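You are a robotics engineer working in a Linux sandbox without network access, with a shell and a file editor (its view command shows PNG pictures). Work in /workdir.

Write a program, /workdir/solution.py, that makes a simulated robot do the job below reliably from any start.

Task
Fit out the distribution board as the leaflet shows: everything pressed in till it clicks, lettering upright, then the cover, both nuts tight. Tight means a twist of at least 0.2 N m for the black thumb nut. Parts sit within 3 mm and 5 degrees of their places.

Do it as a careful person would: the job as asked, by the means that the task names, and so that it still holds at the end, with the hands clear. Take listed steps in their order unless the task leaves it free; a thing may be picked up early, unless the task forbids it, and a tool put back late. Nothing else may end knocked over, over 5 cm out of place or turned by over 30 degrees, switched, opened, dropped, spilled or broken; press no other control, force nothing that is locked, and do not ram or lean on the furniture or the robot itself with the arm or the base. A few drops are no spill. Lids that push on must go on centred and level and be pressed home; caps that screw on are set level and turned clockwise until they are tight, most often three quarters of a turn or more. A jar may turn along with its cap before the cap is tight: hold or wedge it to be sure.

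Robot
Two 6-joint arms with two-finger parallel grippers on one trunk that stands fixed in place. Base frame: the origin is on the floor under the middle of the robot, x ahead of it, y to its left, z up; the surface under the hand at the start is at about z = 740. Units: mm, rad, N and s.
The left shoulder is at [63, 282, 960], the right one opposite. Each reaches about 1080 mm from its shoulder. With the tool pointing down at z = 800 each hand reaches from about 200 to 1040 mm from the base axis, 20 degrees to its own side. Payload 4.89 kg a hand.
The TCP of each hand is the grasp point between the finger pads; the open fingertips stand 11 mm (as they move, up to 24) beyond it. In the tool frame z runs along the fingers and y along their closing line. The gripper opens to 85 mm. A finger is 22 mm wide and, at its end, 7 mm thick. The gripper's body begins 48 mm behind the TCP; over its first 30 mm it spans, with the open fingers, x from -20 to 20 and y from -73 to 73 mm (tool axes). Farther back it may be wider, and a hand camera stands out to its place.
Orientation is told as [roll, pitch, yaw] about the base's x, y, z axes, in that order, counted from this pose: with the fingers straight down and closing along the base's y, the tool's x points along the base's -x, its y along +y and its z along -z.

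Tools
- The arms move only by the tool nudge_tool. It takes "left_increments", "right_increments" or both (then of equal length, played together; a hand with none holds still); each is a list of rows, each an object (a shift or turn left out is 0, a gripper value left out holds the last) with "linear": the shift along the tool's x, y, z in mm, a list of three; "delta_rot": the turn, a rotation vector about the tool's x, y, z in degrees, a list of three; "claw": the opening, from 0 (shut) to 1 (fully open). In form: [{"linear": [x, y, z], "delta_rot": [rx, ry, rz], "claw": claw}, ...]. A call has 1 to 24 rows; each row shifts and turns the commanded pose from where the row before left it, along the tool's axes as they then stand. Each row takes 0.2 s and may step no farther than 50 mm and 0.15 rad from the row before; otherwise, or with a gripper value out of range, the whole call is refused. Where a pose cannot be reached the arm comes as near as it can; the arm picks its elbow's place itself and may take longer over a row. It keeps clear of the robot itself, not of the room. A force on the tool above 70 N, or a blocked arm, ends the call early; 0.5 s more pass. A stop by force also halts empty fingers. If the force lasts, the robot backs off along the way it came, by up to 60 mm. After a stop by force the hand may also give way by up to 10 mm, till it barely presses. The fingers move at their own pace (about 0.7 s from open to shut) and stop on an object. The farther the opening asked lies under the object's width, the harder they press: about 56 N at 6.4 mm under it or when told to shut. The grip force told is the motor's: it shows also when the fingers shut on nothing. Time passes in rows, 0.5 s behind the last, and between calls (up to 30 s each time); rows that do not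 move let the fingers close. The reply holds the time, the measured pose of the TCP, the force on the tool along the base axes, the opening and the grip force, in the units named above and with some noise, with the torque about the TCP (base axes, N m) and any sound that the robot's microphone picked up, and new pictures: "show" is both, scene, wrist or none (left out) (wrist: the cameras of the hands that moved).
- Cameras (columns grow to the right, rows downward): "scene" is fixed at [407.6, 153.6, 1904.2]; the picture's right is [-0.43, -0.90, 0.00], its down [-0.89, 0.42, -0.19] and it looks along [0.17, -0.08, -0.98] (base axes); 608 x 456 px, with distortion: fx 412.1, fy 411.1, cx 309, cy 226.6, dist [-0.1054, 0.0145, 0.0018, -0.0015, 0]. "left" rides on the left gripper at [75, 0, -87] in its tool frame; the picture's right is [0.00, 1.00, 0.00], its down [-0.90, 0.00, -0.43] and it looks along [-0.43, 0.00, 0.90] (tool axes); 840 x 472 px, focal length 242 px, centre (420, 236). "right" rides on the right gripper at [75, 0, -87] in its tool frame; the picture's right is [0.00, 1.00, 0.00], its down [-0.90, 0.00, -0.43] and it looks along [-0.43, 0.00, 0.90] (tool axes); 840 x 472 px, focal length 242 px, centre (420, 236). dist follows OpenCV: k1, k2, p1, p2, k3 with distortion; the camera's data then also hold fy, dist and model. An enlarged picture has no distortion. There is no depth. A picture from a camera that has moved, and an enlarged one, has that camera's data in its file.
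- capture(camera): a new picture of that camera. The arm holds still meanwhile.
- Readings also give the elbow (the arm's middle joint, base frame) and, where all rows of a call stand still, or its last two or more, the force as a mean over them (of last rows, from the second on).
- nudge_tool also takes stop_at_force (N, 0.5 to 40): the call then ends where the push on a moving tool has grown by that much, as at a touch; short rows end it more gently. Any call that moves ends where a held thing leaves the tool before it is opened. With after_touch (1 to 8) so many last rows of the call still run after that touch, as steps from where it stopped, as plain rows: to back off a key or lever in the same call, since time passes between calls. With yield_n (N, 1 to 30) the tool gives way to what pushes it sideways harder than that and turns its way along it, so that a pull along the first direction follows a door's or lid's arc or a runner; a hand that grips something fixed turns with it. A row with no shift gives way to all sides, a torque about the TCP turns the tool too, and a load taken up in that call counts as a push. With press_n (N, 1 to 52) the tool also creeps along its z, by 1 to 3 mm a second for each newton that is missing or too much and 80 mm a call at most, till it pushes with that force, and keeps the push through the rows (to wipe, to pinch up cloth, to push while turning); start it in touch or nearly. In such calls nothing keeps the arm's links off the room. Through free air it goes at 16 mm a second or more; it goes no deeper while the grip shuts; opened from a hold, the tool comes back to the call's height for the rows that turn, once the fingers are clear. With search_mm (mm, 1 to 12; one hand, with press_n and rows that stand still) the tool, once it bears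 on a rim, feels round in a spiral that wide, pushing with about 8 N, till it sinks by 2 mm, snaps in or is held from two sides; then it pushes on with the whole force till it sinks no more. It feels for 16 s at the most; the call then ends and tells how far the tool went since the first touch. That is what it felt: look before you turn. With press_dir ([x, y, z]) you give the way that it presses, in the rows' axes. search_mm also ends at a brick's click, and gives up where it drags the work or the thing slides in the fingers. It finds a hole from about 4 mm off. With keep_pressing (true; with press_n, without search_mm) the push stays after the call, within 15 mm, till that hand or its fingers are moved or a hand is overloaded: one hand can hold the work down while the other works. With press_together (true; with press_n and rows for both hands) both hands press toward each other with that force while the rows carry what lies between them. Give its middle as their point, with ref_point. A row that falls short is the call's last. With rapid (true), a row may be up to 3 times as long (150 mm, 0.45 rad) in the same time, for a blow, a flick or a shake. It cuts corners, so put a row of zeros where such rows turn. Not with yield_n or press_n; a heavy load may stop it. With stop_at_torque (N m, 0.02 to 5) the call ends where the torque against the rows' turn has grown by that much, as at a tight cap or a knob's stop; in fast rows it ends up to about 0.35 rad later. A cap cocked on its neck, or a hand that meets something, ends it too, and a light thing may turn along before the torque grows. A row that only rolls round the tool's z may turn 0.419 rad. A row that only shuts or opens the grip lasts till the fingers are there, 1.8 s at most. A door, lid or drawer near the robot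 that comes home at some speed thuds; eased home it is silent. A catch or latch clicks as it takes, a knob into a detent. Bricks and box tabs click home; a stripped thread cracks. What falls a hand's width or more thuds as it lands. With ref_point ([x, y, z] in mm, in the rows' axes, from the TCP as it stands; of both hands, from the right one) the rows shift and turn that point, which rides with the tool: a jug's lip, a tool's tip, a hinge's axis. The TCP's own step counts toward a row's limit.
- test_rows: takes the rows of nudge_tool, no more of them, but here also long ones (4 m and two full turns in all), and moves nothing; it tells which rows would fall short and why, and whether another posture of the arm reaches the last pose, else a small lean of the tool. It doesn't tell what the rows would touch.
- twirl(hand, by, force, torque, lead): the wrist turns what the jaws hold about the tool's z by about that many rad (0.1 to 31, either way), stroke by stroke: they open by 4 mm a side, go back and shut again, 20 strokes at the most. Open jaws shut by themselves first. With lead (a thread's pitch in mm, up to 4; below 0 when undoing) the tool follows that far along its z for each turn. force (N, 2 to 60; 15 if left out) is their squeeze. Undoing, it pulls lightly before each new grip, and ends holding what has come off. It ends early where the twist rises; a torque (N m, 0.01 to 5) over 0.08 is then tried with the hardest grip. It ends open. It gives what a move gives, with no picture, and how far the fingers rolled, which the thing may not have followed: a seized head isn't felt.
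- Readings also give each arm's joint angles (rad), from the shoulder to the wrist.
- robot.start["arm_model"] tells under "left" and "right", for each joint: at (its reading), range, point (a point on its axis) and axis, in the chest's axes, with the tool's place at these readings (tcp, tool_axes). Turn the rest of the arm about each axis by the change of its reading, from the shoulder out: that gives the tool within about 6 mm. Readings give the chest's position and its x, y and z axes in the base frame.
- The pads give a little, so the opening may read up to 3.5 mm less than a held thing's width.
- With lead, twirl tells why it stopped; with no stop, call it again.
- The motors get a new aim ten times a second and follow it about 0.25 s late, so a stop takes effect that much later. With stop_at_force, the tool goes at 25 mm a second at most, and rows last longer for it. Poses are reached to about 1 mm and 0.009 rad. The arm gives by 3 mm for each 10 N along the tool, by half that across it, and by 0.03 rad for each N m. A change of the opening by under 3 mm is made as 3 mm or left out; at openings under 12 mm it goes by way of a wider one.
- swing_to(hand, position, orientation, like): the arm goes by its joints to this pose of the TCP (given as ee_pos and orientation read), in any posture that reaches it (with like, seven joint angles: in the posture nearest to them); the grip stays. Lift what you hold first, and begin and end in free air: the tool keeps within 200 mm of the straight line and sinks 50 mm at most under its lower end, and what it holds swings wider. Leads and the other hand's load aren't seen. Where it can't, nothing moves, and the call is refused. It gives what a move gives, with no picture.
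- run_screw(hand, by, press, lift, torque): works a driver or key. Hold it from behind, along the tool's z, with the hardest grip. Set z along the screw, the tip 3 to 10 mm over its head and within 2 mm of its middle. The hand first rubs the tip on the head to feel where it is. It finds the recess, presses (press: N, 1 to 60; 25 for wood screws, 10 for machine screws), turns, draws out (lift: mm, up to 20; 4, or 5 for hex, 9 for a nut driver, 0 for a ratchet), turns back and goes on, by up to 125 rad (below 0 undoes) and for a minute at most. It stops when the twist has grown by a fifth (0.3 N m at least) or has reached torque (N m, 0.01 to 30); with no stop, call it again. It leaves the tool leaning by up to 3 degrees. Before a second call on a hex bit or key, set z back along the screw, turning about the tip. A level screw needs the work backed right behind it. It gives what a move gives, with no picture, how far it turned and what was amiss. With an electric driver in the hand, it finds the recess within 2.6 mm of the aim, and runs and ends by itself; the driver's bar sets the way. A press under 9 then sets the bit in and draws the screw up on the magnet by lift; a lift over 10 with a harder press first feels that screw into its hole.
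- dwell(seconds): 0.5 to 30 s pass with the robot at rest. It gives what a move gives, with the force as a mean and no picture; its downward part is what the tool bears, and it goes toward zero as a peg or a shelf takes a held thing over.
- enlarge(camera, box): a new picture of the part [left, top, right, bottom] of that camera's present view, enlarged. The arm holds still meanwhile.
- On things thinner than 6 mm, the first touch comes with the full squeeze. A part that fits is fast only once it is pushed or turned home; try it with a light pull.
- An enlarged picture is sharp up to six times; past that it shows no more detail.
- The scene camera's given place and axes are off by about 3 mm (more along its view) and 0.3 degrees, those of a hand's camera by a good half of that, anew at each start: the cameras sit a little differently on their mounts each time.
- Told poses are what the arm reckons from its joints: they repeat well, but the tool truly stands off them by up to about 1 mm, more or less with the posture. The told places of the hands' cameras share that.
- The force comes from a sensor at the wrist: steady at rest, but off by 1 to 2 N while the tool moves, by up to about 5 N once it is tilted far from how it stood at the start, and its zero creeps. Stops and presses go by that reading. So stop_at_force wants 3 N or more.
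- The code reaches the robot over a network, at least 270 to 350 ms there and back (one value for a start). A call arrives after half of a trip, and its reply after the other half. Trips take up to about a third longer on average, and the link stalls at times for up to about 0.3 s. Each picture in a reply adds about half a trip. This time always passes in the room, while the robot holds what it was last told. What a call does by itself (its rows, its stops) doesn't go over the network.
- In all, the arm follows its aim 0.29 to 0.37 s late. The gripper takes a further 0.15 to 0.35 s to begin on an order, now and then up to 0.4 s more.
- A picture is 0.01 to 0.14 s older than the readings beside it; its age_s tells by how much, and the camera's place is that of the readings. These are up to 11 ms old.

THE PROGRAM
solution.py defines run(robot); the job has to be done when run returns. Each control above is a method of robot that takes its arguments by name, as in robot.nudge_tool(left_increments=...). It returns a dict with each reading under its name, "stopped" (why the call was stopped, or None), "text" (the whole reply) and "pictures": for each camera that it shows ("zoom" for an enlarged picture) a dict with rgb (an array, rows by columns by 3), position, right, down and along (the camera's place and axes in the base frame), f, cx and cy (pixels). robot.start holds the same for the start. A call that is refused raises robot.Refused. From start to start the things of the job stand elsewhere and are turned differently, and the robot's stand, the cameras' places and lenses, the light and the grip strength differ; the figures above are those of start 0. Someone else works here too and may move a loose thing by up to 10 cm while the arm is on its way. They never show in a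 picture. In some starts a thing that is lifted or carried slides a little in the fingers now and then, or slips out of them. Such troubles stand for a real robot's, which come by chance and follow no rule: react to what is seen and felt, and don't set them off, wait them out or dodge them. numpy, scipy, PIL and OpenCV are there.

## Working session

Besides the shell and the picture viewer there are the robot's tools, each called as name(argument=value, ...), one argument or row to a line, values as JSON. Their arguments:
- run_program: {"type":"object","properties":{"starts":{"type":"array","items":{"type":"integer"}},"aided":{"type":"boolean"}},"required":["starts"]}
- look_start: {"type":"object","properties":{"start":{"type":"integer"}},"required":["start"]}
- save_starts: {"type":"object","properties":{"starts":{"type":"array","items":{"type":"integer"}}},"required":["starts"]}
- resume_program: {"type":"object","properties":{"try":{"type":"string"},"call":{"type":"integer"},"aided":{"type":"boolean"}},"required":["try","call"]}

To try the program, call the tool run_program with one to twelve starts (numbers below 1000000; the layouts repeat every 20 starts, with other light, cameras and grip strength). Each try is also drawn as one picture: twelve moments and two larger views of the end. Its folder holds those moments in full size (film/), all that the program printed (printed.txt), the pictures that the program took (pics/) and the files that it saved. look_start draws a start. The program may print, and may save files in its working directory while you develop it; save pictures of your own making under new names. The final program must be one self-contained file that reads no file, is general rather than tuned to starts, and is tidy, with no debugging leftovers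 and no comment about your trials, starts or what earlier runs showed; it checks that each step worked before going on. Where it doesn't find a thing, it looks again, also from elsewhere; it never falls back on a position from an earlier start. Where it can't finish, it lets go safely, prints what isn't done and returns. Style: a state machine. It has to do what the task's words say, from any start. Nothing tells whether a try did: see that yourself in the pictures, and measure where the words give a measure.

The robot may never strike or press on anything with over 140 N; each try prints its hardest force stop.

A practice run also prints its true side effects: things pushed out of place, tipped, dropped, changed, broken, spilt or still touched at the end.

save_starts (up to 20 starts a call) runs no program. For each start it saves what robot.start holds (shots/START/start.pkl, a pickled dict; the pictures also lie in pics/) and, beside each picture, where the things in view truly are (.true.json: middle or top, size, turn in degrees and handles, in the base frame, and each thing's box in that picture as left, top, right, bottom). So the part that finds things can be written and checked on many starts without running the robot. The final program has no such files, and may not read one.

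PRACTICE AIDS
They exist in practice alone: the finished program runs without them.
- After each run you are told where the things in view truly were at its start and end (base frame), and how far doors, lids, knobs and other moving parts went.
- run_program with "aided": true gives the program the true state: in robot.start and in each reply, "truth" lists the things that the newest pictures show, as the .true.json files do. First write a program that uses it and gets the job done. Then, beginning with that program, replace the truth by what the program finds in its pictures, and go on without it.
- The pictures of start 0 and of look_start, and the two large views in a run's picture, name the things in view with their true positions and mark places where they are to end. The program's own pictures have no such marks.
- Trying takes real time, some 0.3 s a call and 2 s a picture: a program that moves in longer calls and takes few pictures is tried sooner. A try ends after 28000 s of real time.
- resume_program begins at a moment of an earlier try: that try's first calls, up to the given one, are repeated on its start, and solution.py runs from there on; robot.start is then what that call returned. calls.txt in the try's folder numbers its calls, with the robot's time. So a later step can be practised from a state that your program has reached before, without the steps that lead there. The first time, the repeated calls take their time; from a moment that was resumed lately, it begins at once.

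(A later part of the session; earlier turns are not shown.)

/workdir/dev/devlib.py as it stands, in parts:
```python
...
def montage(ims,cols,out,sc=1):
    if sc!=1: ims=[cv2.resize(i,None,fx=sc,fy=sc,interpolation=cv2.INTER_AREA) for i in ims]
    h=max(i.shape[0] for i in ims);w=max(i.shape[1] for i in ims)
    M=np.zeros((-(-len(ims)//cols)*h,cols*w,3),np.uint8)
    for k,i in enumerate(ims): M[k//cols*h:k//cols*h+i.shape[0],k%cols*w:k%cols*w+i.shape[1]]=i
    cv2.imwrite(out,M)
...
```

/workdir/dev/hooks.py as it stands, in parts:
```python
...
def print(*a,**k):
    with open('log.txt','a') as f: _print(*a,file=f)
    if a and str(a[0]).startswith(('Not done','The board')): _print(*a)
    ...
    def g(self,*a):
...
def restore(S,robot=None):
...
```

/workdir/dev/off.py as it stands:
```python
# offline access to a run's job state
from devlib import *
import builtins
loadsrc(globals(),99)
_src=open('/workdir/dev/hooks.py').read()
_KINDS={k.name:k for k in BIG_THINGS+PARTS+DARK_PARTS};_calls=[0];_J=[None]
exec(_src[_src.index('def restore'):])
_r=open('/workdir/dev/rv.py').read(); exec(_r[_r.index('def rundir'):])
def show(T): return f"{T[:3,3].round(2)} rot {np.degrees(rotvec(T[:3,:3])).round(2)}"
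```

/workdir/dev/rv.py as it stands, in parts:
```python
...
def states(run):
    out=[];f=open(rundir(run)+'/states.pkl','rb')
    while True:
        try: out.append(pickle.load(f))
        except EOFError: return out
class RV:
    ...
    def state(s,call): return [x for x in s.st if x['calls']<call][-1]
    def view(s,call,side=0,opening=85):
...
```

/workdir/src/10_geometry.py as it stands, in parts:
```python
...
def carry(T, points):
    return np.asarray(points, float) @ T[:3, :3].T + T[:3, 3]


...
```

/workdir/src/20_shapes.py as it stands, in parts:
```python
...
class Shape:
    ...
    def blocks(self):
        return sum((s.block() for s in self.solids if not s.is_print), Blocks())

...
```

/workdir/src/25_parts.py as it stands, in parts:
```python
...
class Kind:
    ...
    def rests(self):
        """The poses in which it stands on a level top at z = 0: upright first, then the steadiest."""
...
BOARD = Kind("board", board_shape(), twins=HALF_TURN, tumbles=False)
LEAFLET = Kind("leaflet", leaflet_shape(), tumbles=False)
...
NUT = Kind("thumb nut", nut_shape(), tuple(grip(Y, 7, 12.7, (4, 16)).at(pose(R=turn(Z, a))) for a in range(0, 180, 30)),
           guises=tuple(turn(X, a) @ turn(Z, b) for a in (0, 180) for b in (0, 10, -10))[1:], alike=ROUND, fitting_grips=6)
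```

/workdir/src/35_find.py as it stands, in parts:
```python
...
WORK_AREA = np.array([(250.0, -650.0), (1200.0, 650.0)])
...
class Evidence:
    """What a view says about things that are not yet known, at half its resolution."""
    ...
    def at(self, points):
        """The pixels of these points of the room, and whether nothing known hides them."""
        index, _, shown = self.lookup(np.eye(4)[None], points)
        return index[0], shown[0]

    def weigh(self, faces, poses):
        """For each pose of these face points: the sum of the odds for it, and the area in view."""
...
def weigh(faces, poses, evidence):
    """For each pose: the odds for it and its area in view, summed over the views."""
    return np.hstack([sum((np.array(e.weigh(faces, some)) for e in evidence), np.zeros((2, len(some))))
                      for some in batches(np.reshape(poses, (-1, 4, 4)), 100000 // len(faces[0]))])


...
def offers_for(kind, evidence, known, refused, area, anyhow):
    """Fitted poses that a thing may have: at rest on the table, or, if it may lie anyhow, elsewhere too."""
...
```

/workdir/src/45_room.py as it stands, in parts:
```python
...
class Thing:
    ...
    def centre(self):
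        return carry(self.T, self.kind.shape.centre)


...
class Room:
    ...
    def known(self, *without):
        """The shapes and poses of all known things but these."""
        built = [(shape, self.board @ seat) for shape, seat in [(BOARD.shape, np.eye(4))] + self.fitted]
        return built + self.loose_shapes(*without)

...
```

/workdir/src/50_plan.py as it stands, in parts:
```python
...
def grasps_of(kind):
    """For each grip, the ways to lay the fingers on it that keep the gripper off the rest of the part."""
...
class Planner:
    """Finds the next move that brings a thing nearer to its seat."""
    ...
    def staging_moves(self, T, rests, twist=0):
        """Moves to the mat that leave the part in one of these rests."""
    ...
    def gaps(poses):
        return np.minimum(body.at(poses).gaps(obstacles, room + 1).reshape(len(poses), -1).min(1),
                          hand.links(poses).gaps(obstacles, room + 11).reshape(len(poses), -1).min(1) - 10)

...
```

View /workdir/pics/m.jpg

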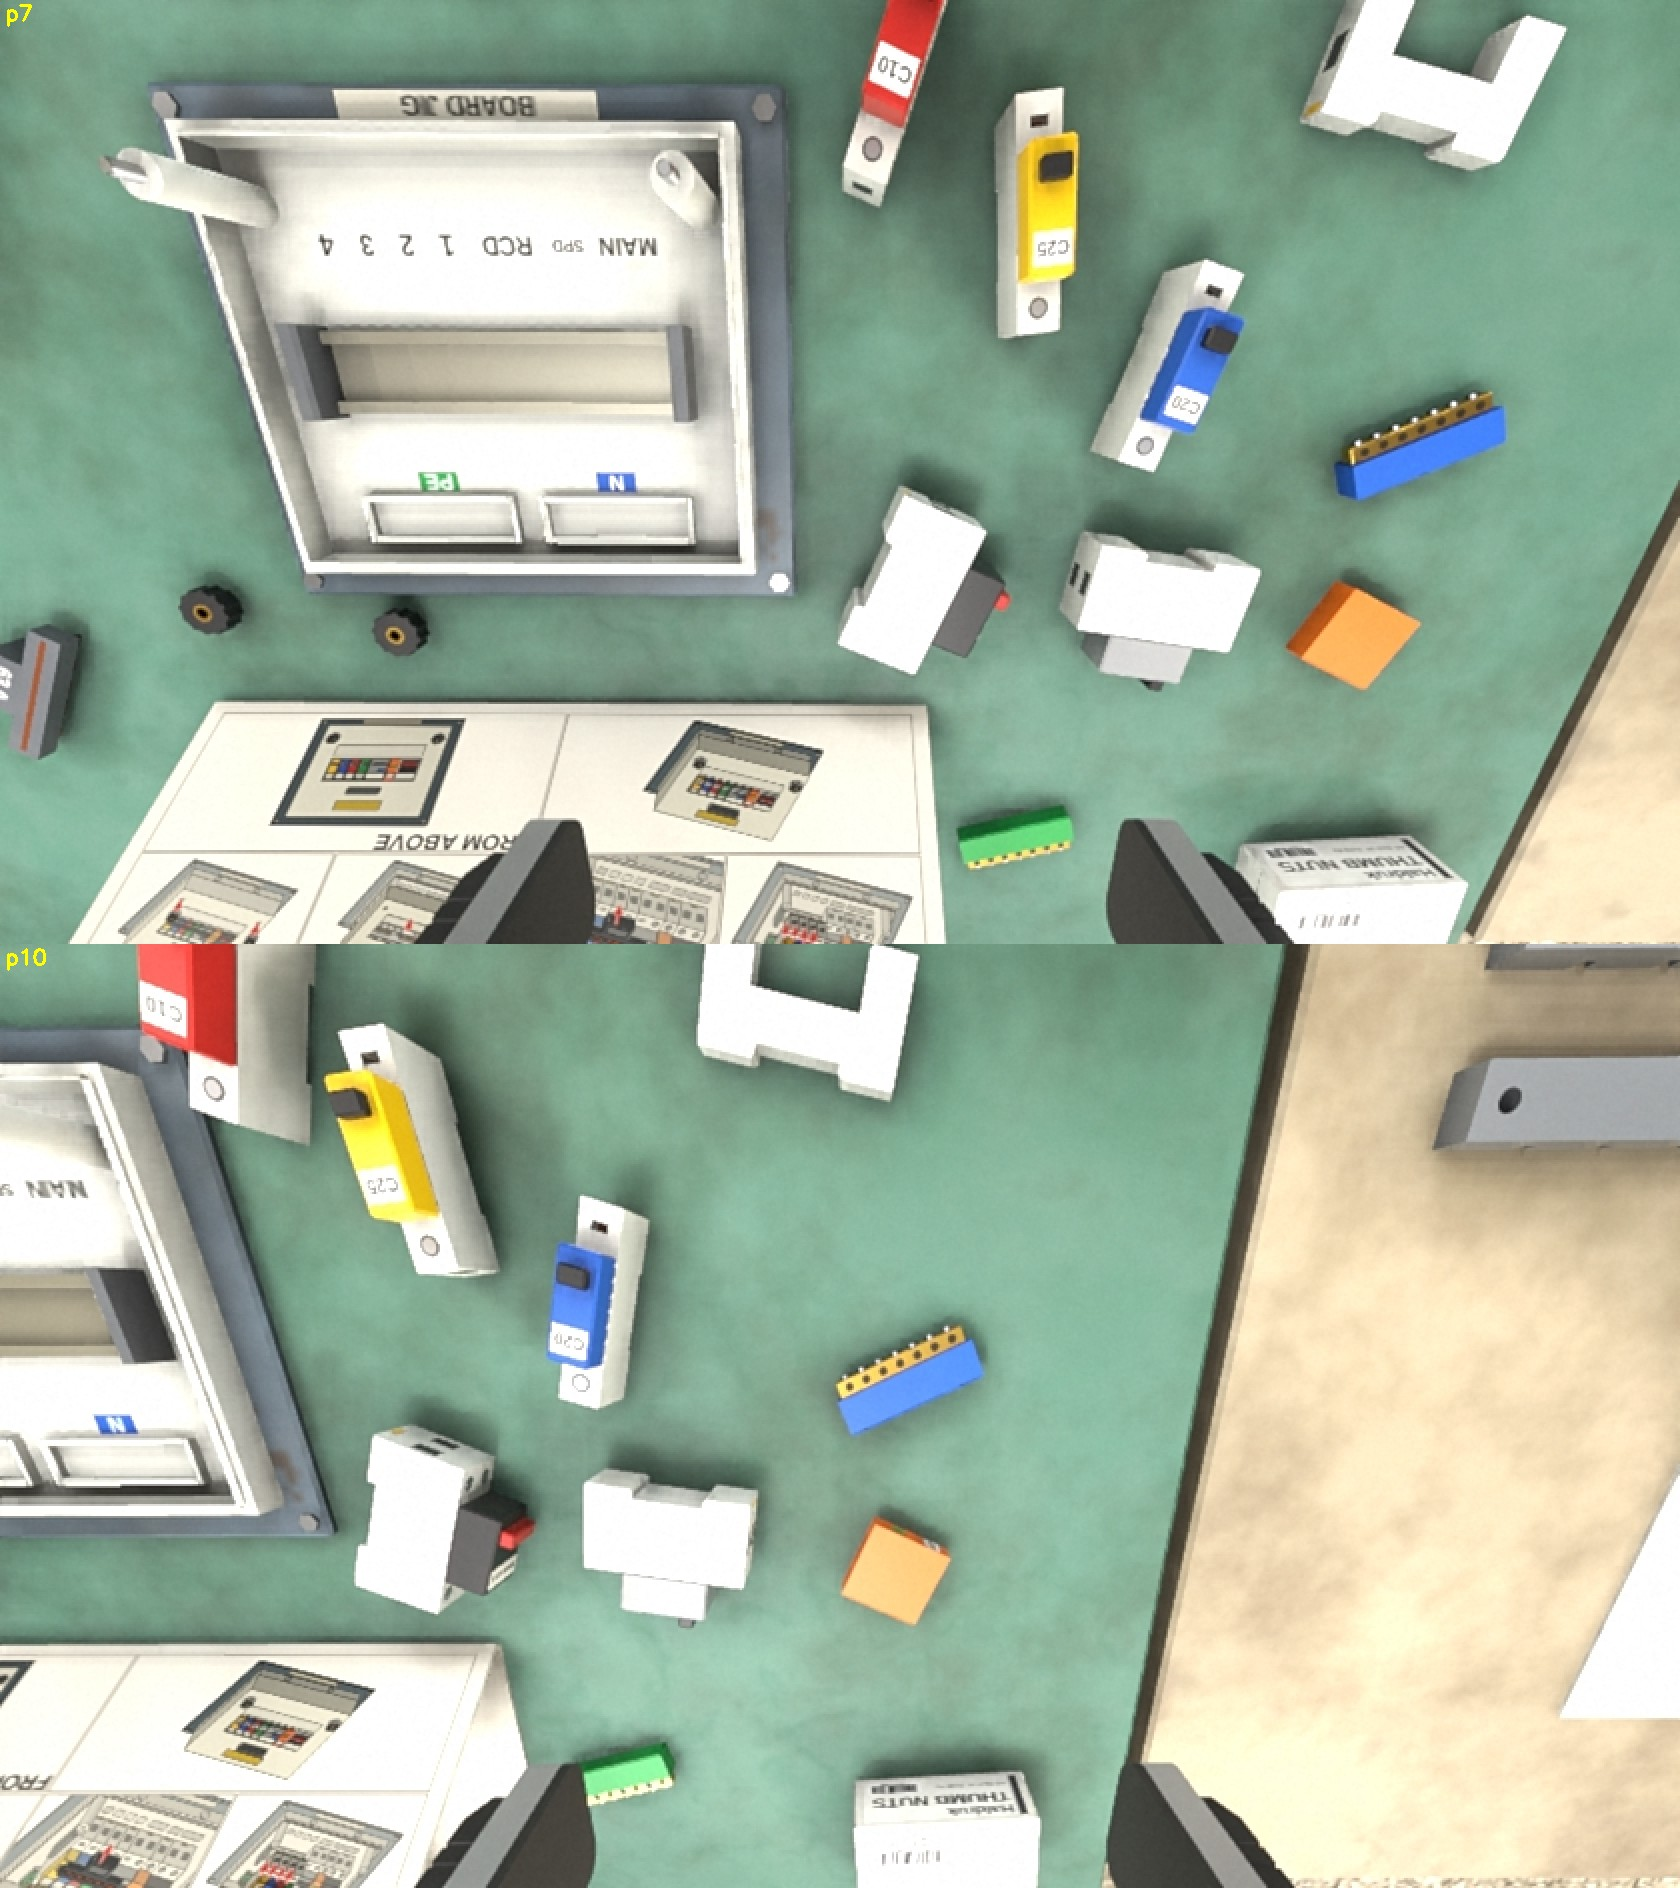

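```bash
cd /workdir; grep -n "DROP\|Dropped" runs/013_start24/log.txt | tail -2; awk '/== grasp \[thumb nut\]/{n++} n>=2' runs/013_start24/log.txt | head -75 | cut -c1-230
```

```text
168:!! EXC Dropped  ['set_down:1916', 'travel:1688', 'go:1169', 'follow:1162', 'send:1155', '_note2:2180', 'note:1151']
437:!! EXC Dropped  ['bring:1973', 'travel:1688', 'go:1169', 'follow:1162', 'send:1155', '_note2:2180', 'note:1151']
== grasp [thumb nut] t=1411 call=625 real=1273
   gripped 25.2 47.9 [-0.9 -0.4 -0.7]
== bring [thumb nut] t=1430 call=635 real=1286
   > 636 right [ 720.  -254.1  864.8] F [-0.2 -1.7 -1.6] M [ 0.27 -0.04  0.01] w 0.0 ['stopped in row 7 (right hand): the held thing left the tool; the commanded pose is now the measured one']
!! EXC Dropped  ['bring:1973', 'travel:1688', 'go:1169', 'follow:1162', 'send:1155', '_note2:2180', 'note:1151']
== after_drop [thumb nut] t=1433 call=636 real=1289
   gripped 0.0 37.8 [-0.7 -1.3 -1.6]
== choose [thumb nut] t=1435 call=638 real=1291
== seek [thumb nut] t=1435 call=638 real=1291
    [('thumb nut', [788, -343, 748], -1.0)] LOST []
== choose [thumb nut] t=1444 call=643 real=1298
== plan [thumb nut] t=1444 call=643 real=1298
   move thumb nut at [ 788. -343.  748.] right w25/39 tilt 0>0 twist 0 cost 7.9 tip [ 0.   0.  13.5] to [ 560. -340.]
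== approach [thumb nut] t=1444 call=643 real=1302
   fit refind pic645 r15 q 0.91 n 244 moved [ 0.71 -1.22  0.68] rot [-0.01 -0.08  0.15]
== grasp [thumb nut] t=1454 call=645 real=1308
   gripped 25.2 47.4 [-0.5 -0.6 -0.8]
== set_down [thumb nut] t=1474 call=655 real=1320
   fit see_load pic657 r15 q 0.91 n 165 moved [ 0.    1.01 -0.7 ] rot [ 0.03 -0.03 -0.05]
   > 660 right [ 560.  -339.2  766.2] F [-1.1 -0.5 -0.8] M [ 0.09 -0.15  0.03] w 25.2 ['stopped in row 9 (right hand): touch']
== choose [thumb nut] t=1488 call=663 real=1333
== plan [thumb nut] t=1488 call=663 real=1333
   move thumb nut at [ 561. -339.  748.] right w25/39 tilt 0>0 twist 0 cost 7.2 tip [ 0.   0.  13.5] to [ 560. -340.]
== approach [thumb nut] t=1488 call=663 real=1338
   fit refind pic666 r15 q 0.88 n 246 moved [-0.17 -1.07  0.27] rot [-0.06  0.04 -0.26]
== grasp [thumb nut] t=1496 call=666 real=1342
   gripped 25.2 47.4 [-1.2 -0.8 -0.9]
== set_down [thumb nut] t=1515 call=676 real=1354
   fit see_load pic678 r15 q 0.92 n 167 moved [ 0.17 -0.06 -0.18] rot [ 0.   -0.06 -0.02]
   > 681 right [ 560.2 -340.8  766.8] F [-1.1 -0.7 -0.7] M [ 0.13 -0.17  0.03] w 25.2 ['stopped in row 9 (right hand): touch']
== choose [thumb nut] t=1529 call=684 real=1366
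== plan [thumb nut] t=1529 call=684 real=1366
   move thumb nut at [ 560. -341.  748.] right w25/39 tilt 0>0 twist 0 cost 7.2 tip [ 0.   0.  13.5] to [ 560. -340.]
== approach [thumb nut] t=1529 call=684 real=1370
   fit refind pic687 r15 q 0.89 n 245 moved [-0.27 -0.1   0.46] rot [-0.06 -0.01 -0.21]
== grasp [thumb nut] t=1536 call=687 real=1374
   gripped 25.2 48.2 [-0.7 -0.8 -0.6]
== set_down [thumb nut] t=1551 call=693 real=1384
   fit see_load pic695 r15 q 0.92 n 165 moved [ 0.01  0.37 -0.01] rot [0.04 0.01 0.01]
   > 698 right [ 560.8 -340.2  766.1] F [-0.3 -0.8 -0.7] M [ 0.1  -0.06  0.03] w 25.2 ['stopped in row 9 (right hand): touch']
== choose [thumb nut] t=1565 call=701 real=1395
== plan [thumb nut] t=1565 call=701 real=1395
   move thumb nut at [ 560. -340.  748.] right w25/39 tilt 0>0 twist 0 cost 7.2 tip [ 0.   0.  13.5] to [ 560. -340.]
== approach [thumb nut] t=1565 call=701 real=1399
   fit refind pic704 r15 q 0.91 n 246 moved [ 0.15 -0.27  0.35] rot [-0.03  0.01 -0.15]
== grasp [thumb nut] t=1572 call=704 real=1404
   gripped 25.2 47.3 [-1.1 -1.2 -1.4]
== set_down [thumb nut] t=1591 call=714 real=1416
   fit see_load pic716 r15 q 0.91 n 169 moved [0.   0.26 0.05] rot [0.02 0.05 0.03]
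   > 719 right [ 559.2 -339.7  765.8] F [-0.6 -0.6 -0.8] M [ 0.09 -0.12  0.03] w 25.2 ['stopped in row 9 (right hand): touch']
== choose [thumb nut] t=1605 call=722 real=1429
== plan [thumb nut] t=1605 call=722 real=1429
   move thumb nut at [ 560. -340.  748.] right w25/39 tilt 0>0 twist 0 cost 7.2 tip [ 0.   0.  13.5] to [ 560. -340.]
== approach [thumb nut] t=1605 call=722 real=1434
   fit refind pic725 r15 q 0.91 n 247 moved [-0.31 -0.66  0.33] rot [-0.05 -0.02  0.24]
== grasp [thumb nut] t=1614 call=725 real=1440
   gripped 25.2 47.5 [-1.4 -0.8 -0.6]
== set_down [thumb nut] t=1633 call=735 real=1453
   fit see_load pic737 r15 q 0.91 n 165 moved [-0.02  0.31  0.05] rot [0.01 0.04 0.  ]
   > 740 right [ 559.4 -339.7  766.5] F [-0.6 -1.3 -0.9] M [ 0.21 -0.1   0.02] w 25.2 ['stopped in row 10 (right hand): touch']
== choose [thumb nut] t=1647 call=743 real=1466
== plan [thumb nut] t=1647 call=743 real=1466
   move thumb nut at [ 560. -340.  748.] right w25/39 tilt 0>0 twist 0 cost 7.2 tip [ 0.   0.  13.5] to [ 560. -340.]
== approach [thumb nut] t=1647 call=743 real=1470
   fit refind pic746 r15 q 0.92 n 243 moved [-0.06 -0.32  0.33] rot [-0.03  0.03 -0.48]
== grasp [thumb nut] t=1655 call=746 real=1475
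   gripped 25.2 47.9 [-0.7 -0.4 -1.4]
== set_down [thumb nut] t=1671 call=753 real=1485
   fit see_load pic755 r15 q 0.92 n 165 moved [ 0.3   0.07 -0.13] rot [0.02 0.04 0.03]
   > 758 right [ 559.7 -339.7  766.8] F [-0.2 -0.3 -0.9] M [ 0.06 -0.05  0.02] w 25.2 ['stopped in row 9 (right hand): touch']
== choose [thumb nut] t=1684 call=761 real=1497
== plan [thumb nut] t=1684 call=761 real=1497
   move thumb nut at [ 560. -339.  748.] right w25/39 tilt 0>0 twist 0 cost 7.2 tip [ 0.   0.  13.5] to [ 560. -340.]
== approach [thumb nut] t=1684 call=761 real=1502
   fit refind pic764 r15 q 0.91 n 243 moved [-0.69 -0.06  0.45] rot [-0.05 -0.04  0.33]
```

```bash
cd /workdir; awk '/== grasp \[main switch\]/{n++} n>=1' runs/013_start30/log.txt | head -75 | cut -c1-330
```

```text
== grasp [main switch] t=388 call=203 real=439
   gripped 44.9 55.3 [0.1 0.3 1. ]
== bring [main switch] t=407 call=213 real=451
   > 215 left [798.3  54.5 882.1] F [0.1 0.5 0.5] M [-0.06  0.    0.  ] w 12.8 ['stopped in row 5 (left hand): the held thing left the tool; the commanded pose is now the measured one']
!! EXC Dropped  ['bring:1973', 'travel:1688', 'go:1169', 'follow:1162', 'send:1155', '_note2:2180', 'note:1151']
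== after_drop [main switch] t=410 call=215 real=453
   gripped 0.0 44.7 [0.4 0.9 0.9]
== choose [main switch] t=412 call=217 real=456
== seek [main switch] t=412 call=217 real=456
    [('main switch', None, '')] LOST ['main switch']
== choose [main switch] t=438 call=227 real=479
== survey [main switch] t=438 call=227 real=479
    [('leaflet', [978, -41, 870], 1.0), ('cover', [619, -375, 774], 1.0), ('carton', [1017, 439, 764], 1.0), ('main switch', None, ''), ('surge cartridge', [827, 311, 749], 0.0), ('earth leakage trip', [730, 465, 758], 0.0), ('green breaker', [518, 150, 776], 1.0), ('red breaker', [517, 65, 776], 1.0), ('blue breaker', [761, 222
== choose [main switch] t=474 call=247 real=512
== survey [main switch] t=474 call=247 real=512
    [('leaflet', [978, -41, 870], 1.0), ('cover', [619, -375, 774], 1.0), ('carton', [1017, 439, 764], 1.0), ('main switch', None, ''), ('surge cartridge', [827, 311, 749], 0.0), ('earth leakage trip', [730, 465, 758], 0.0), ('green breaker', [518, 150, 776], 1.0), ('red breaker', [517, 65, 776], 1.0), ('blue breaker', [761, 222
== choose [main switch] t=514 call=268 real=543
== survey [main switch] t=514 call=268 real=543
    [('leaflet', [978, -41, 870], 1.0), ('cover', [619, -375, 774], 1.0), ('carton', [1017, 439, 764], 1.0), ('main switch', None, ''), ('surge cartridge', [827, 311, 749], 0.0), ('earth leakage trip', [730, 465, 758], 0.0), ('green breaker', [518, 150, 776], 1.0), ('red breaker', [517, 65, 776], 1.0), ('blue breaker', [761, 222
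== choose [main switch] t=555 call=288 real=574
== survey [main switch] t=555 call=288 real=574
    [('leaflet', [978, -41, 870], 1.0), ('cover', [619, -375, 774], 1.0), ('carton', [1017, 439, 764], 1.0), ('main switch', None, ''), ('surge cartridge', [827, 311, 749], 0.0), ('earth leakage trip', [730, 465, 758], 0.0), ('green breaker', [518, 150, 776], 1.0), ('red breaker', [517, 65, 776], 1.0), ('blue breaker', [761, 222
== choose [main switch] t=595 call=309 real=605
== survey [main switch] t=595 call=309 real=605
    [('leaflet', [978, -41, 870], 1.0), ('cover', [619, -375, 774], 1.0), ('carton', [1017, 439, 764], 1.0), ('main switch', [1081, -297, 781], 0.0), ('surge cartridge', [827, 311, 749], 0.0), ('earth leakage trip', [730, 465, 758], 0.0), ('green breaker', [518, 150, 776], 1.0), ('red breaker', [517, 65, 776], 1.0), ('blue break
== choose [main switch] t=635 call=330 real=636
== plan [main switch] t=635 call=330 real=636
   move main switch at [1081. -297.  781.] right w36/56 tilt 50>50 twist -12 cost 12.4 tip [ 0.  -1.4 43. ] to [ 410. -209.]
== approach [main switch] t=635 call=330 real=637
   fit refind pic332 r57 q 0.11 n 282 moved [ 0.44 -0.02 -0.97] rot [-0.02 -1.98 -0.  ]
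== choose [main switch] t=645 call=332 real=643
== seek [main switch] t=645 call=332 real=643
    [('main switch', None, '')] LOST ['main switch']
== choose [main switch] t=658 call=338 real=656
== finish [main switch] t=658 call=338 real=656
   peak MB 274
Not done, because the main switch was not found. Still to fit: main switch, surge cartridge, earth leakage trip, green breaker, red breaker, blue breaker, yellow breaker, comb busbar, cover, thumb nut, thumb nut.
```

```bash
cd /workdir/dev; export OMP_NUM_THREADS=1 OPENBLAS_NUM_THREADS=1; cat > t.py <<'E'
from off import *
S=[s for s in states('013_start24') if s['calls']==663 and s['state']=='plan'][0];job=restore(S);th=job.thing;print(S['state'],show(th.T))
P=Planner(job.room,job.hands,th,job.steps[0].seat)
print([r[2,:3].round(2) for r in NUT.rests])
print([(len(g.G),g.cost.min().round(2)) for g in grasps_of(NUT)])
for r in NUT.rests[:6]:
    ms=list(P.staging_moves(th.T,[r]));print(r[2,:3].round(2),len(ms),[round(m.cost,1) for m in ms[:5]])
    if ms and abs(r[2,2])<.5:
        m=min(ms,key=lambda m:m.cost);print('   ',len(list(P.staging_moves(m.target,[NUT.rests[0]]))))
rv=RV('013_start30');ims=[rv.view(c).rgb[:,:,::-1] for c in rv.calls if 217<c<=227];print([c for c in rv.calls if 217<c<=227])
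montage(ims,2,'../pics/m.jpg')
E
python3 t.py
```

```text
plan [ 560.66 -339.13  756.15] rot [-127.48 -127.08   -0.  ]
[array([0., 0., 1.]), array([-0.,  0., -1.]), array([ 0.5 , -0.87, -0.  ]), array([-0.5 ,  0.87, -0.  ]), array([0., 1., 0.]), array([ 0., -1.,  0.]), array([1., 0., 0.]), array([-1., -0.,  0.]), array([ 0.87, -0.5 , -0.  ]), array([ 0.5 ,  0.87, -0.  ]), array([-0.87,  0.5 , -0.  ]), array([-0.5 , -0.87,  0.  ]), array([ 0.87,  0.5 , -0.  ]), array([-0.87, -0.5 , -0.  ])]
[(8160, np.float64(0.01)), (8160, np.float64(0.01)), (8160, np.float64(0.01)), (8160, np.float64(0.01)), (8160, np.float64(0.01)), (8160, np.float64(0.01))]
[0. 0. 1.] 0 []
[-0.  0. -1.] 99 [np.float64(14.4), np.float64(14.7), np.float64(14.7), np.float64(14.7), np.float64(14.9)]
[ 0.5  -0.87 -0.  ] 0 []
[-0.5   0.87 -0.  ] 0 []
[0. 1. 0.] 0 []
[ 0. -1.  0.] 0 []
[220, 222, 225, 227]
```

View /workdir/pics/m.jpg

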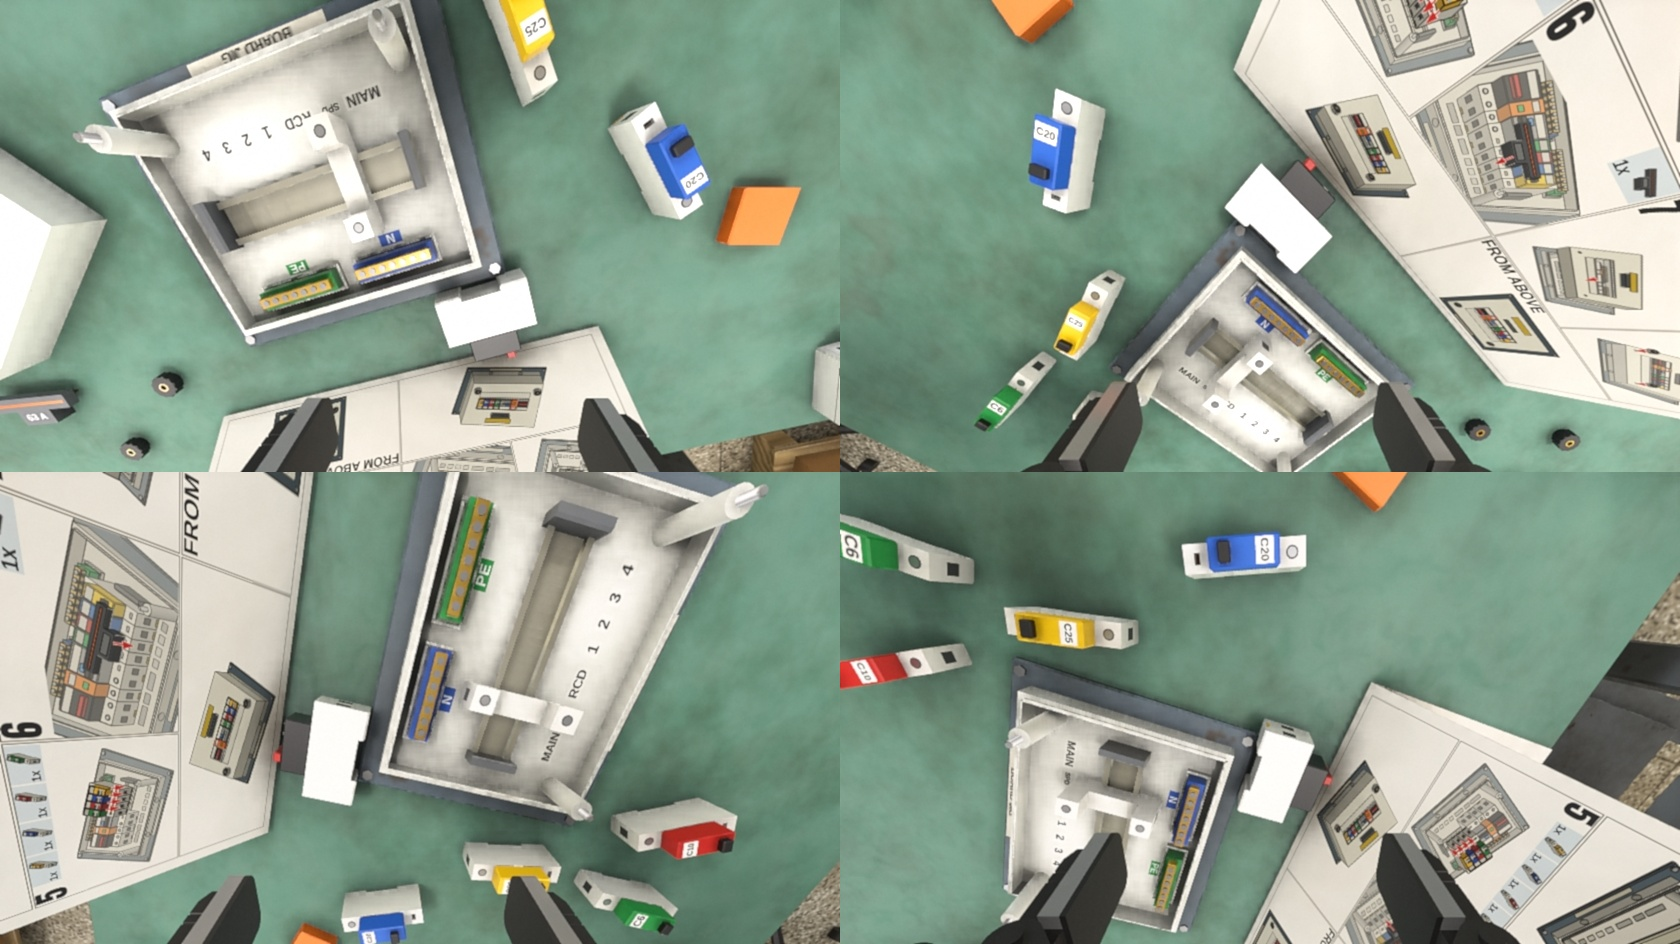

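```bash
cd /workdir/dev; export OMP_NUM_THREADS=1 OPENBLAS_NUM_THREADS=1; cat ../src/20_shapes.py; cat > t.py <<'E'
from off import *
rv=RV('013_start30');S=rv.state(220);job=restore(S);th=job.thing;room=job.room
views=[rv.view(c) for c in (220,222,225,227)]
area=np.clip(th.centre[:2]+[[-180],[180]],*WORK_AREA)
ev=[Evidence(v,room.known()) for v in views[:2]]
for o in offers_for(th.kind,ev,room.known(),[],area,True):
    print(carry(o.T,th.kind.shape.centre).round(),o.T[2,:3],round(o.quality,2),o.count,weigh(th.kind.shape.faces,o.T,ev)[:,0],[round(th.kind.shape.blocks.at(o.T).gaps(s.blocks.at(T)).min(),1) for s,T in room.known() if s in(BOARD.shape,LEAFLET.shape)])
print(show(room.loose[0].T))
E
python3 t.py
```

```text
# -------------------------------------------------------------------- shapes

MAT, WHITE, GREY, BLACK, SLATE, BLUE, GREEN, RED, YELLOW, ORANGE, METAL = range(11)
NOTHING = -1


class Solid:
    """A convex body of one colour. A print is a thin one that lies on another's face."""

    def __init__(self, points, colour, is_print=False):
        self.points, self.colour, self.is_print = np.array(points, float), colour, is_print
        planes = ConvexHull(self.points).equations
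        _, first = np.unique(planes.round(4) + 0.0, axis=0, return_index=True)
        self.planes = planes[first]
        on = np.abs(self.points @ self.planes[:, :3].T + self.planes[:, 3]) < 1e-3
        self.faces = [np.nonzero(column)[0] for column in on.T]
        shared = on.astype(int) @ on.T
        self.edges = [(a, b) for a, b in zip(*np.nonzero(np.triu(shared, 1) >= 2))
                      if not is_print or max(a, b) < len(points) // 2]

    def block(self):
        ways = [np.eye(3)] + [aligning(Z, plane[:3]) for plane in self.planes]
        return min((block(self.points, R) for R in ways), key=lambda b: round(b.halves.prod()))


def span(v):
    return (-v, v) if np.isscalar(v) else v


def corners(x, y, z):
    return list(itertools.product(span(x), span(y), span(z)))


def box(x, y, z, colour, bevel=0.0):
    """x, y and z are ranges, or half sizes about zero."""
    points = np.array(corners(x, y, z), float)
    if bevel:
        inward = np.sign(points.mean(0) - points) * bevel
        points = np.vstack([points + inward * (1 - axis) for axis in np.eye(3)])
    return Solid(points, colour)


def ring(x, y, z, radius, sides=16):
    a = np.arange(sides) * 2 * np.pi / sides
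    return [(x + radius * c, y + radius * s, z) for c, s in zip(np.cos(a), np.sin(a))]


def drum(x, y, z, radius, colour, sides=16):
    return Solid(ring(x, y, z[0], radius, sides) + ring(x, y, z[1], radius, sides), colour)


def printed(outline, normal, colour):
    outline = np.array(outline, float)
    return Solid(np.vstack([outline + 0.1 * normal, outline - 0.1 * normal]), colour, True)


def patch(x, y, z, colour):
    return printed(corners(x, y, [z]), Z, colour)


def spot(x, y, z, radius, colour):
    return printed(ring(x, y, z, radius), Z, colour)


def end_patch(x, y, z, colour):
    return printed(corners(x, [y], z), Y * np.sign(y), colour)


class Shape:
    """Solids in one frame, with points along their edges and over their faces."""

    def __init__(self, solids):
        self.solids = solids
        self.planes = np.vstack([s.planes for s in solids])
        self.starts = np.cumsum([0] + [len(s.planes) for s in solids[:-1]])
        self.colours = np.array([s.colour for s in solids] + [NOTHING])
        self.points = np.vstack([s.points for s in solids])
        self.low, self.high = self.points.min(0), self.points.max(0)
        self.centre = (self.low + self.high) / 2
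        self.radius = np.linalg.norm(self.points - self.centre, axis=1).max()

    @cached_property
    def blocks(self):
        return sum((s.block() for s in self.solids if not s.is_print), Blocks())

    def depth_inside(self, points):
        """For each point and solid: how far the point lies inside it."""
        return -np.maximum.reduceat(points @ self.planes[:, :3].T + self.planes[:, 3], self.starts, axis=1)

    @cached_property
    def edges(self):
        """Points on the edges, and the edges' directions there."""
        step = np.clip(self.radius / 22, 1.0, 6.0)
        points, dirs = [], []
        for s in self.solids:
            for a, b in s.edges:
                line = s.points[b] - s.points[a]
                n = max(1, round(np.linalg.norm(line) / step))
                points.append(s.points[a] + np.outer((np.arange(n) + 0.5) / n, line))
                dirs.append(np.tile(unit(line), (n, 1)))
        points, dirs = np.vstack(points), np.vstack(dirs)
        keep = self.depth_inside(points).max(1) < 0.15
        return points[keep], dirs[keep]

    @cached_property
    def faces(self):
        """Points on the faces, with the normal, colour and area of each."""
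        step = self.radius / 6
        rows = []
        for s in self.solids:
            for plane, face in zip(s.planes, s.faces):
                n, rim = plane[:3], s.points[face]
                axes = aligning(Z, n)[:, :2]
                flat = (rim - rim.mean(0)) @ axes
                low, size = flat.min(0), np.ptp(flat, axis=0)
                if size.min() < 2.2:
                    continue
                counts = np.maximum(1, np.round(size / step)).astype(int)
                for cell in np.ndindex(*counts):
                    p = rim.mean(0) + axes @ (low + (np.array(cell) + 0.5) / counts * size)
                    if (s.planes[:, :3] @ p + s.planes[:, 3]).max() < 1e-3:
                        rows.append([*p, *n, s.colour, np.prod(size / counts)])
        rows = np.array(rows)
        rows = rows[self.depth_inside(rows[:, :3] + 0.03 * rows[:, 3:6]).max(1) < 0]
        return rows[:, :3], rows[:, 3:6], rows[:, 6].astype(int), rows[:, 7]

    def cast(self, T, eye, rays):
        """Where rays from eye first meet the shape at pose T: distance, colour and normal."""
        eye, rays = carry(inverse(T), eye), rays @ T[:3, :3]
        reach = np.full(len(rays), np.inf)
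        solid, normal = np.full(len(rays), -1), np.zeros((len(rays), 3))
        close = np.nonzero(np.linalg.norm(np.cross(rays, self.centre - eye), axis=1) < self.radius)[0]
        for near in batches(close, 4000):
            slope = (rays[near] @ self.planes[:, :3].T).astype(np.float32)
            slope[np.abs(slope) < 1e-9] = 1e-9
            t = -(self.planes[:, :3] @ eye + self.planes[:, 3]).astype(np.float32) / slope
            entering = np.where(slope < 0, t, -np.inf)
            enter = np.maximum.reduceat(entering, self.starts, axis=1)
            leave = np.minimum.reduceat(np.where(slope > 0, t, np.inf), self.starts, axis=1)
            enter[(enter > leave) | (enter < 0)] = np.inf
            reach[near] = enter.min(1)
            solid[near] = np.where(np.isfinite(reach[near]), enter.argmin(1), -1)
            normal[near] = self.planes[(entering == reach[near, None]).argmax(1), :3]
        return reach, self.colours[solid], normal @ T[:3, :3].T

[853.  68. 758.] [ 1.    0.   -0.01] 0.84 394 [19104.02 13741.28] [np.float64(2.0), np.float64(-6.4)]
[853.  68. 758.] [ 1.    0.   -0.01] 0.84 393 [19176.5  13740.31] [np.float64(2.1), np.float64(-6.5)]
[838.  67. 773.] [ 0.   -0.22 -0.97] 0.29 282 [ 7413.56 10382.08] [np.float64(5.8), np.float64(25.5)]
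[841.  55. 776.] [-0.    0.75 -0.66] 0.27 434 [ 6685.99 12419.61] [np.float64(8.4), np.float64(23.2)]
[855.  68. 781.] [-0.    1.    0.01] 0.23 308 [ 7389.98 11112.22] [np.float64(3.1), np.float64(0.4)]
[835.  68. 777.] [ 0. -0.  1.] 0.21 574 [ 7282.33 10511.11] [np.float64(3.4), np.float64(28.6)]
[977.53 -41.93 739.31] rot [ -0.2   -0.11 -90.18]
```

```bash
cd /workdir; cat src/10_geometry.py; cat src/30_view.py; cat dev/ed.py dev/build.sh
```

```text
import itertools
from dataclasses import dataclass, replace
from functools import cached_property, lru_cache

import cv2
import numpy as np
from scipy.spatial import ConvexHull
from scipy.spatial.transform import Rotation

# ------------------------------------------------------------------ geometry

X, Y, Z = np.eye(3)


def unit(v):
    v = np.asarray(v, float)
    return v / np.maximum(np.linalg.norm(v, axis=-1, keepdims=True), 1e-12)


def batches(items, size):
    return [items[first:first + size] for first in range(0, len(items), size)]


def turn(axis, degrees):
    return cv2.Rodrigues(unit(axis) * np.radians(degrees))[0]


def rotvec(R):
    return Rotation.from_matrix(R).as_rotvec()


def pose(position=(0, 0, 0), R=np.eye(3)):
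    T = np.eye(4)
    T[:3, :3], T[:3, 3] = R, position
    return T


def inverse(T):
    return pose(-T[:3, :3].T @ T[:3, 3], T[:3, :3].T)


def carry(T, points):
    return np.asarray(points, float) @ T[:3, :3].T + T[:3, 3]


def shifted(T, shift):
    return pose(T[:3, 3] + shift, T[:3, :3])


def nudged(T, step, pivot):
    """T shifted by step[:3] and turned by the rotation vector step[3:] about pivot."""
    R = cv2.Rodrigues(step[3:])[0]
    return pose(pivot + step[:3] + R @ (T[:3, 3] - pivot), R @ T[:3, :3])


def apart(A, B):
    """Distance (mm) and angle (degrees) between two poses."""
    return np.linalg.norm(A[:3, 3] - B[:3, 3]), np.degrees(np.linalg.norm(rotvec(A[:3, :3].T @ B[:3, :3])))


def angle(a, b):
    return np.degrees(np.arccos(np.clip(unit(a) @ unit(b), -1, 1)))


def aligning(a, b):
    """The shortest rotation that takes direction a to direction b."""
    axis = np.cross(a, b)
    if np.linalg.norm(axis) < 1e-9:
        axis = np.cross(a, X if abs(unit(a)[0]) < 0.9 else Y)
    return turn(axis, angle(a, b))


def heading(R):
    return np.degrees(np.arctan2(R[1, 0], R[0, 0]))


class Blocks:
    """Boxes that stand for a body when room is checked: their poses and half sizes."""

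    def __init__(self, poses=(), halves=()):
        self.poses, self.halves = np.reshape(poses, (-1, 4, 4)), np.reshape(halves, (-1, 3))

    def __add__(self, other):
        return Blocks(np.vstack([self.poses, other.poses]), np.vstack([self.halves, other.halves]))

    def at(self, T):
        """The boxes carried to one pose, or to each of several."""
        T = np.reshape(T, (-1, 1, 4, 4))
        return Blocks(T @ self.poses, np.tile(self.halves, (len(T), 1)))

    def gaps(self, other, most=30.0):
        """For each box: its gap to the nearest of the other's, below zero where they overlap."""
        size = 1 + 20000 // (len(other.poses) + 1)
        if len(self.poses) > size:
            return np.hstack([Blocks(*some).gaps(other, most)
                              for some in zip(batches(self.poses, size), batches(self.halves, size))])
        gaps = np.full(len(self.poses), most)
        spread = [(np.abs(b.poses[:, :3, :3]) * b.halves[:, None]).sum(2) for b in (self, other)]
        near = np.ones((len(self.poses), len(other.poses)), bool)
        for k in range(3):
            between = np.abs(self.poses[:, k, 3:] - other.poses[:, k, 3]) - spread[1][:, k]
            near &= between < spread[0][:, k:k + 1] + most
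        i, j = np.nonzero(near)
        A, B = self.poses[i, :3, :3].swapaxes(1, 2), other.poses[j, :3, :3].swapaxes(1, 2)
        axes = np.hstack([A, B, unit(np.cross(A[:, :, None], B[:, None]) + 1e-9 * Z).reshape(-1, 9, 3)])
        sides = np.hstack([A * self.halves[i, :, None], B * other.halves[j, :, None]])
        offset = self.poses[i, :3, 3:] - other.poses[j, :3, 3:]
        np.minimum.at(gaps, i, (np.abs(axes @ offset)[..., 0] - np.abs(axes @ sides.swapaxes(1, 2)).sum(2)).max(1))
        return gaps


def block(points, R=np.eye(3)):
    """The box with the axes R round these points."""
    local = np.array(points, float) @ R
    return Blocks(pose(R @ (local.min(0) + local.max(0)) / 2, R), np.ptp(local, axis=0) / 2)

# ------------------------------------------------------------------ pictures

class View:
    """A picture with its camera. hidden lists (shape, pose) of things that may stand in the way."""

    def __init__(self, picture, camera, hidden=()):
        self.rgb = picture["rgb"]
        self.camera, self.eye = camera, camera[:3, 3]
        self.f, self.middle = picture["f"], np.array([picture["cx"], picture["cy"]]) - 0.5
        self.size = np.array(self.rgb.shape[1::-1])
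        self.hidden = list(hidden)
        self.blurs = {}

    def project(self, points):
        local = (points - self.eye) @ self.camera[:3, :3]
        return self.middle + self.f * local[..., :2] / np.maximum(local[..., 2:], 1.0)

    def rays(self, pixels):
        local = np.column_stack([(pixels - self.middle) / self.f, np.ones(len(pixels))])
        return unit(local @ self.camera[:3, :3].T)

    def holds(self, pixels, margin=0):
        return ((pixels >= margin) & (pixels <= self.size - 1 - margin)).all(-1)

    def scale(self, point):
        """Pixels a millimetre at this point."""
        return self.f / max((point - self.eye) @ self.camera[:3, 2], 1.0)

    def sample(self, pixels, sigma):
        """The colours at these pixels, blurred by sigma."""
        if sigma not in self.blurs:
            self.blurs[sigma] = cv2.GaussianBlur(self.rgb.astype(np.uint16) * 256, (0, 0), sigma)
        flat = pixels.reshape(len(pixels), -1, 2).astype(np.float32)
        colours = cv2.remap(self.blurs[sigma], flat, None, cv2.INTER_LINEAR, borderMode=cv2.BORDER_REPLICATE)
        return colours.reshape(*pixels.shape[:-1], 3) / np.float32(256)

    def cast(self, things, pixels):
        rays = self.rays(pixels)
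        reach, colour, normal = np.full(len(rays), np.inf), np.full(len(rays), NOTHING), np.zeros((len(rays), 3))
        for shape, T in things:
            r, c, n = shape.cast(T, self.eye, rays)
            first = r < reach
            reach[first], colour[first], normal[first] = r[first], c[first], n[first]
        return reach, colour, normal


def camera_of(picture):
    axes = np.column_stack([picture["right"], picture["down"], picture["along"]])
    return pose(picture["position"], Rotation.from_matrix(axes).as_matrix())


@dataclass
class Outline:
    """The points of a shape's edges that one view should show."""
    view: View
    index: np.ndarray
    points: np.ndarray
    dirs: np.ndarray
    strong: np.ndarray
    sides: np.ndarray

    def place(self, T):
        """The points in the room, in the picture, and the edges' normals in the picture."""
        points = carry(T, self.points)
        pixels = self.view.project(points)
        along = unit(self.view.project(points + 0.1 * self.dirs @ T[:3, :3].T) - pixels)
        return points, pixels, along[:, ::-1] * (1, -1)


def outline(view, shape, T, others=()):
    index = np.nonzero(view.holds(view.project(carry(T, shape.edges[0])), 4))[0]
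    found = Outline(view, index, shape.edges[0][index], shape.edges[1][index], None, None)
    points, pixels, normals = found.place(T)
    reach = np.linalg.norm(points - view.eye, axis=1)
    pixel = 1 / view.scale(carry(T, shape.centre))
    aside = normals * max(0.4, 0.15 / pixel)
    (r0, c0, n0), (r1, c1, n1) = (view.cast([(shape, T)], pixels + s * aside) for s in (-1, 1))
    slack = 1.0 + 2 * pixel
    nearest = np.minimum(r0, r1)
    step = np.maximum(r0, r1) > nearest + slack + 1.0
    strong = c0 != c1
    keep = (np.abs(nearest - reach) < slack) & (strong | step | ((n0 * n1).sum(1) < 0.5))
    keep &= np.linalg.norm(np.cross(found.dirs @ T[:3, :3].T, unit(points - view.eye)), axis=1) > 0.25
    blockers = view.hidden + list(others)
    for side in (-1, 1):
        if blockers and keep.any():
            keep[keep] = view.cast(blockers, (pixels + side * 2.5 * normals)[keep])[0] > reach[keep] - 1.0
    return Outline(view, index[keep], found.points[keep], found.dirs[keep], strong[keep],
                   np.column_stack([c0, c1])[keep])


def find_edges(line, T, window):
    """Searches window mm to both sides of each point: the offsets (px) of the edges and their weights."""
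    view = line.view
    points, pixels, normals = line.place(T)
    reach = max(window * view.scale(points.mean(0)), 2.0)
    pace = max(0.5, reach / 10)
    steps = np.arange(-np.ceil(reach / pace) - 2, np.ceil(reach / pace) + 3) * pace
    sigma = 0.8 if pace < 1.2 else 1.5 if pace < 2.5 else 3.0
    grid = pixels[:, None] + steps[None, :, None] * normals[:, None]
    along = normals[:, None, ::-1] * (1, -1) * 2 * sigma
    profile = sum(view.sample(grid + k * along, sigma) for k in (-1, 0, 1)) / 3
    slope = np.linalg.norm(profile[:, 2:] - profile[:, :-2], axis=2) / (2 * pace) * max(sigma, pace)
    steps = steps[1:-1]
    peak = (slope[:, 1:-1] >= slope[:, :-2]) & (slope[:, 1:-1] > slope[:, 2:])
    merit = np.sqrt(slope[:, 1:-1]) * np.exp(-0.5 * (steps[1:-1] / reach) ** 2) * peak
    best, rows = merit.argmax(1) + 1, np.arange(len(pixels))
    a, b, c = slope[rows, best - 1], slope[rows, best], slope[rows, best + 1]
    offset = steps[best] + pace * np.clip(0.5 * (a - c) / np.minimum(a - 2 * b + c, -1e-6), -0.5, 0.5)
    weight = np.clip((b - 2.0) / 6.0, 0, 1) * peak.any(1) * np.where(line.strong, 1.0, 0.5)
    return offset, weight


def edge_slopes(view, points, normals, pivot):
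    """How the edge points move across their edges (px) with a shift and a turn about pivot."""
    R = view.camera[:3, :3]
    local = (points - view.eye) @ R
    depth = local[:, 2:]
    across = np.column_stack([normals, -(normals * local[:, :2] / depth).sum(1)]) * view.f / depth @ R.T
    return np.hstack([across, np.cross(points - pivot, across)])


def slack(shift, degrees, R=np.eye(3)):
    """How firmly a pose is known: spreads of the shifts and turns along the axes R, as an information matrix."""
    spread = np.concatenate([np.broadcast_to(shift, 3), np.radians(np.broadcast_to(degrees, 3))])
    axes = np.kron(np.eye(2), R)
    return axes @ np.diag(spread ** -2.0) @ axes.T


@dataclass
class Fit:
    T: np.ndarray
    quality: float
    count: int
    spread: np.ndarray = None

    def support(self):
        """The quality, less what a few edge points could show by chance."""
        return self.quality - 1.5 / np.sqrt(self.count + 1)


def fit(shape, T, views, prior, windows=(3.0, 1.5, 0.8), others=()):
    """Moves the pose T until the shape's edges lie on those in the views."""
    pivot, moved = carry(T, shape.centre), np.zeros(6)
    hessian, lines = prior, []
    for window in windows:
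        lines = [line for line in (outline(v, shape, T, others) for v in views) if len(line.points) > 5]
        if not lines:
            return Fit(T, 0.0, 0)
        for _ in range(2):
            rows = []
            for line in lines:
                offset, weight = find_edges(line, T, window)
                points, _, normals = line.place(T)
                noise = np.hypot(0.35, 0.25 * window * line.view.scale(pivot))
                rows.append(np.column_stack([edge_slopes(line.view, points, normals, pivot + moved[:3]) / noise,
                                             offset / noise, weight]))
            rows = np.vstack(rows)
            J, offset, weight = rows[:, :6], rows[:, 6], rows[:, 7]
            step = np.zeros(6)
            for width in (3.0, 2.0, 1.5, 1.0, 1.0):
                w = 0.25 * weight / (1 + ((offset - J @ step) / width) ** 2) ** 2
                hessian = J.T * w @ J + prior
                step = np.linalg.solve(hessian, J.T @ (w * offset) - prior @ moved)
            T = nudged(T, step, pivot + moved[:3])
            moved += step
    good = total = 0
    for line in lines:
        offset, weight = find_edges(line, T, 1.0)
        near = np.abs(offset) < np.hypot(0.8, 0.4 * line.view.scale(pivot))
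        good += (np.where(line.strong, 1.0, 0.3) * near * (weight > 0.15)).sum()
        total += np.where(line.strong, 1.0, 0.3).sum()
    return Fit(T, good / total, int(total), np.sqrt(np.diag(np.linalg.inv(hessian))))

def sub(p,a,b,n=1):
    p='/workdir/'+p
    s=open(p).read(); assert s.count(a)>=1,(p,a); assert n==0 or s.count(a)==n,(p,a,s.count(a)); open(p,'w').write(s.replace(a,b))
def between(p,a,b,new):
    p='/workdir/'+p
    s=open(p).read();i=s.index(a);j=s.index(b,i) if b else len(s);open(p,'w').write(s[:i]+new+s[j:])
#!/bin/bash
# usage: build.sh upto [extra files]
cd /workdir; up=$1; shift
: > solution.py
for f in src/[0-9]*.py; do n=$(basename $f | cut -c1-2); [ $n -le $up ] && cat $f >> solution.py; done
for f in "$@"; do cat $f >> solution.py; done
python3 -m py_compile solution.py && wc -l solution.py
```

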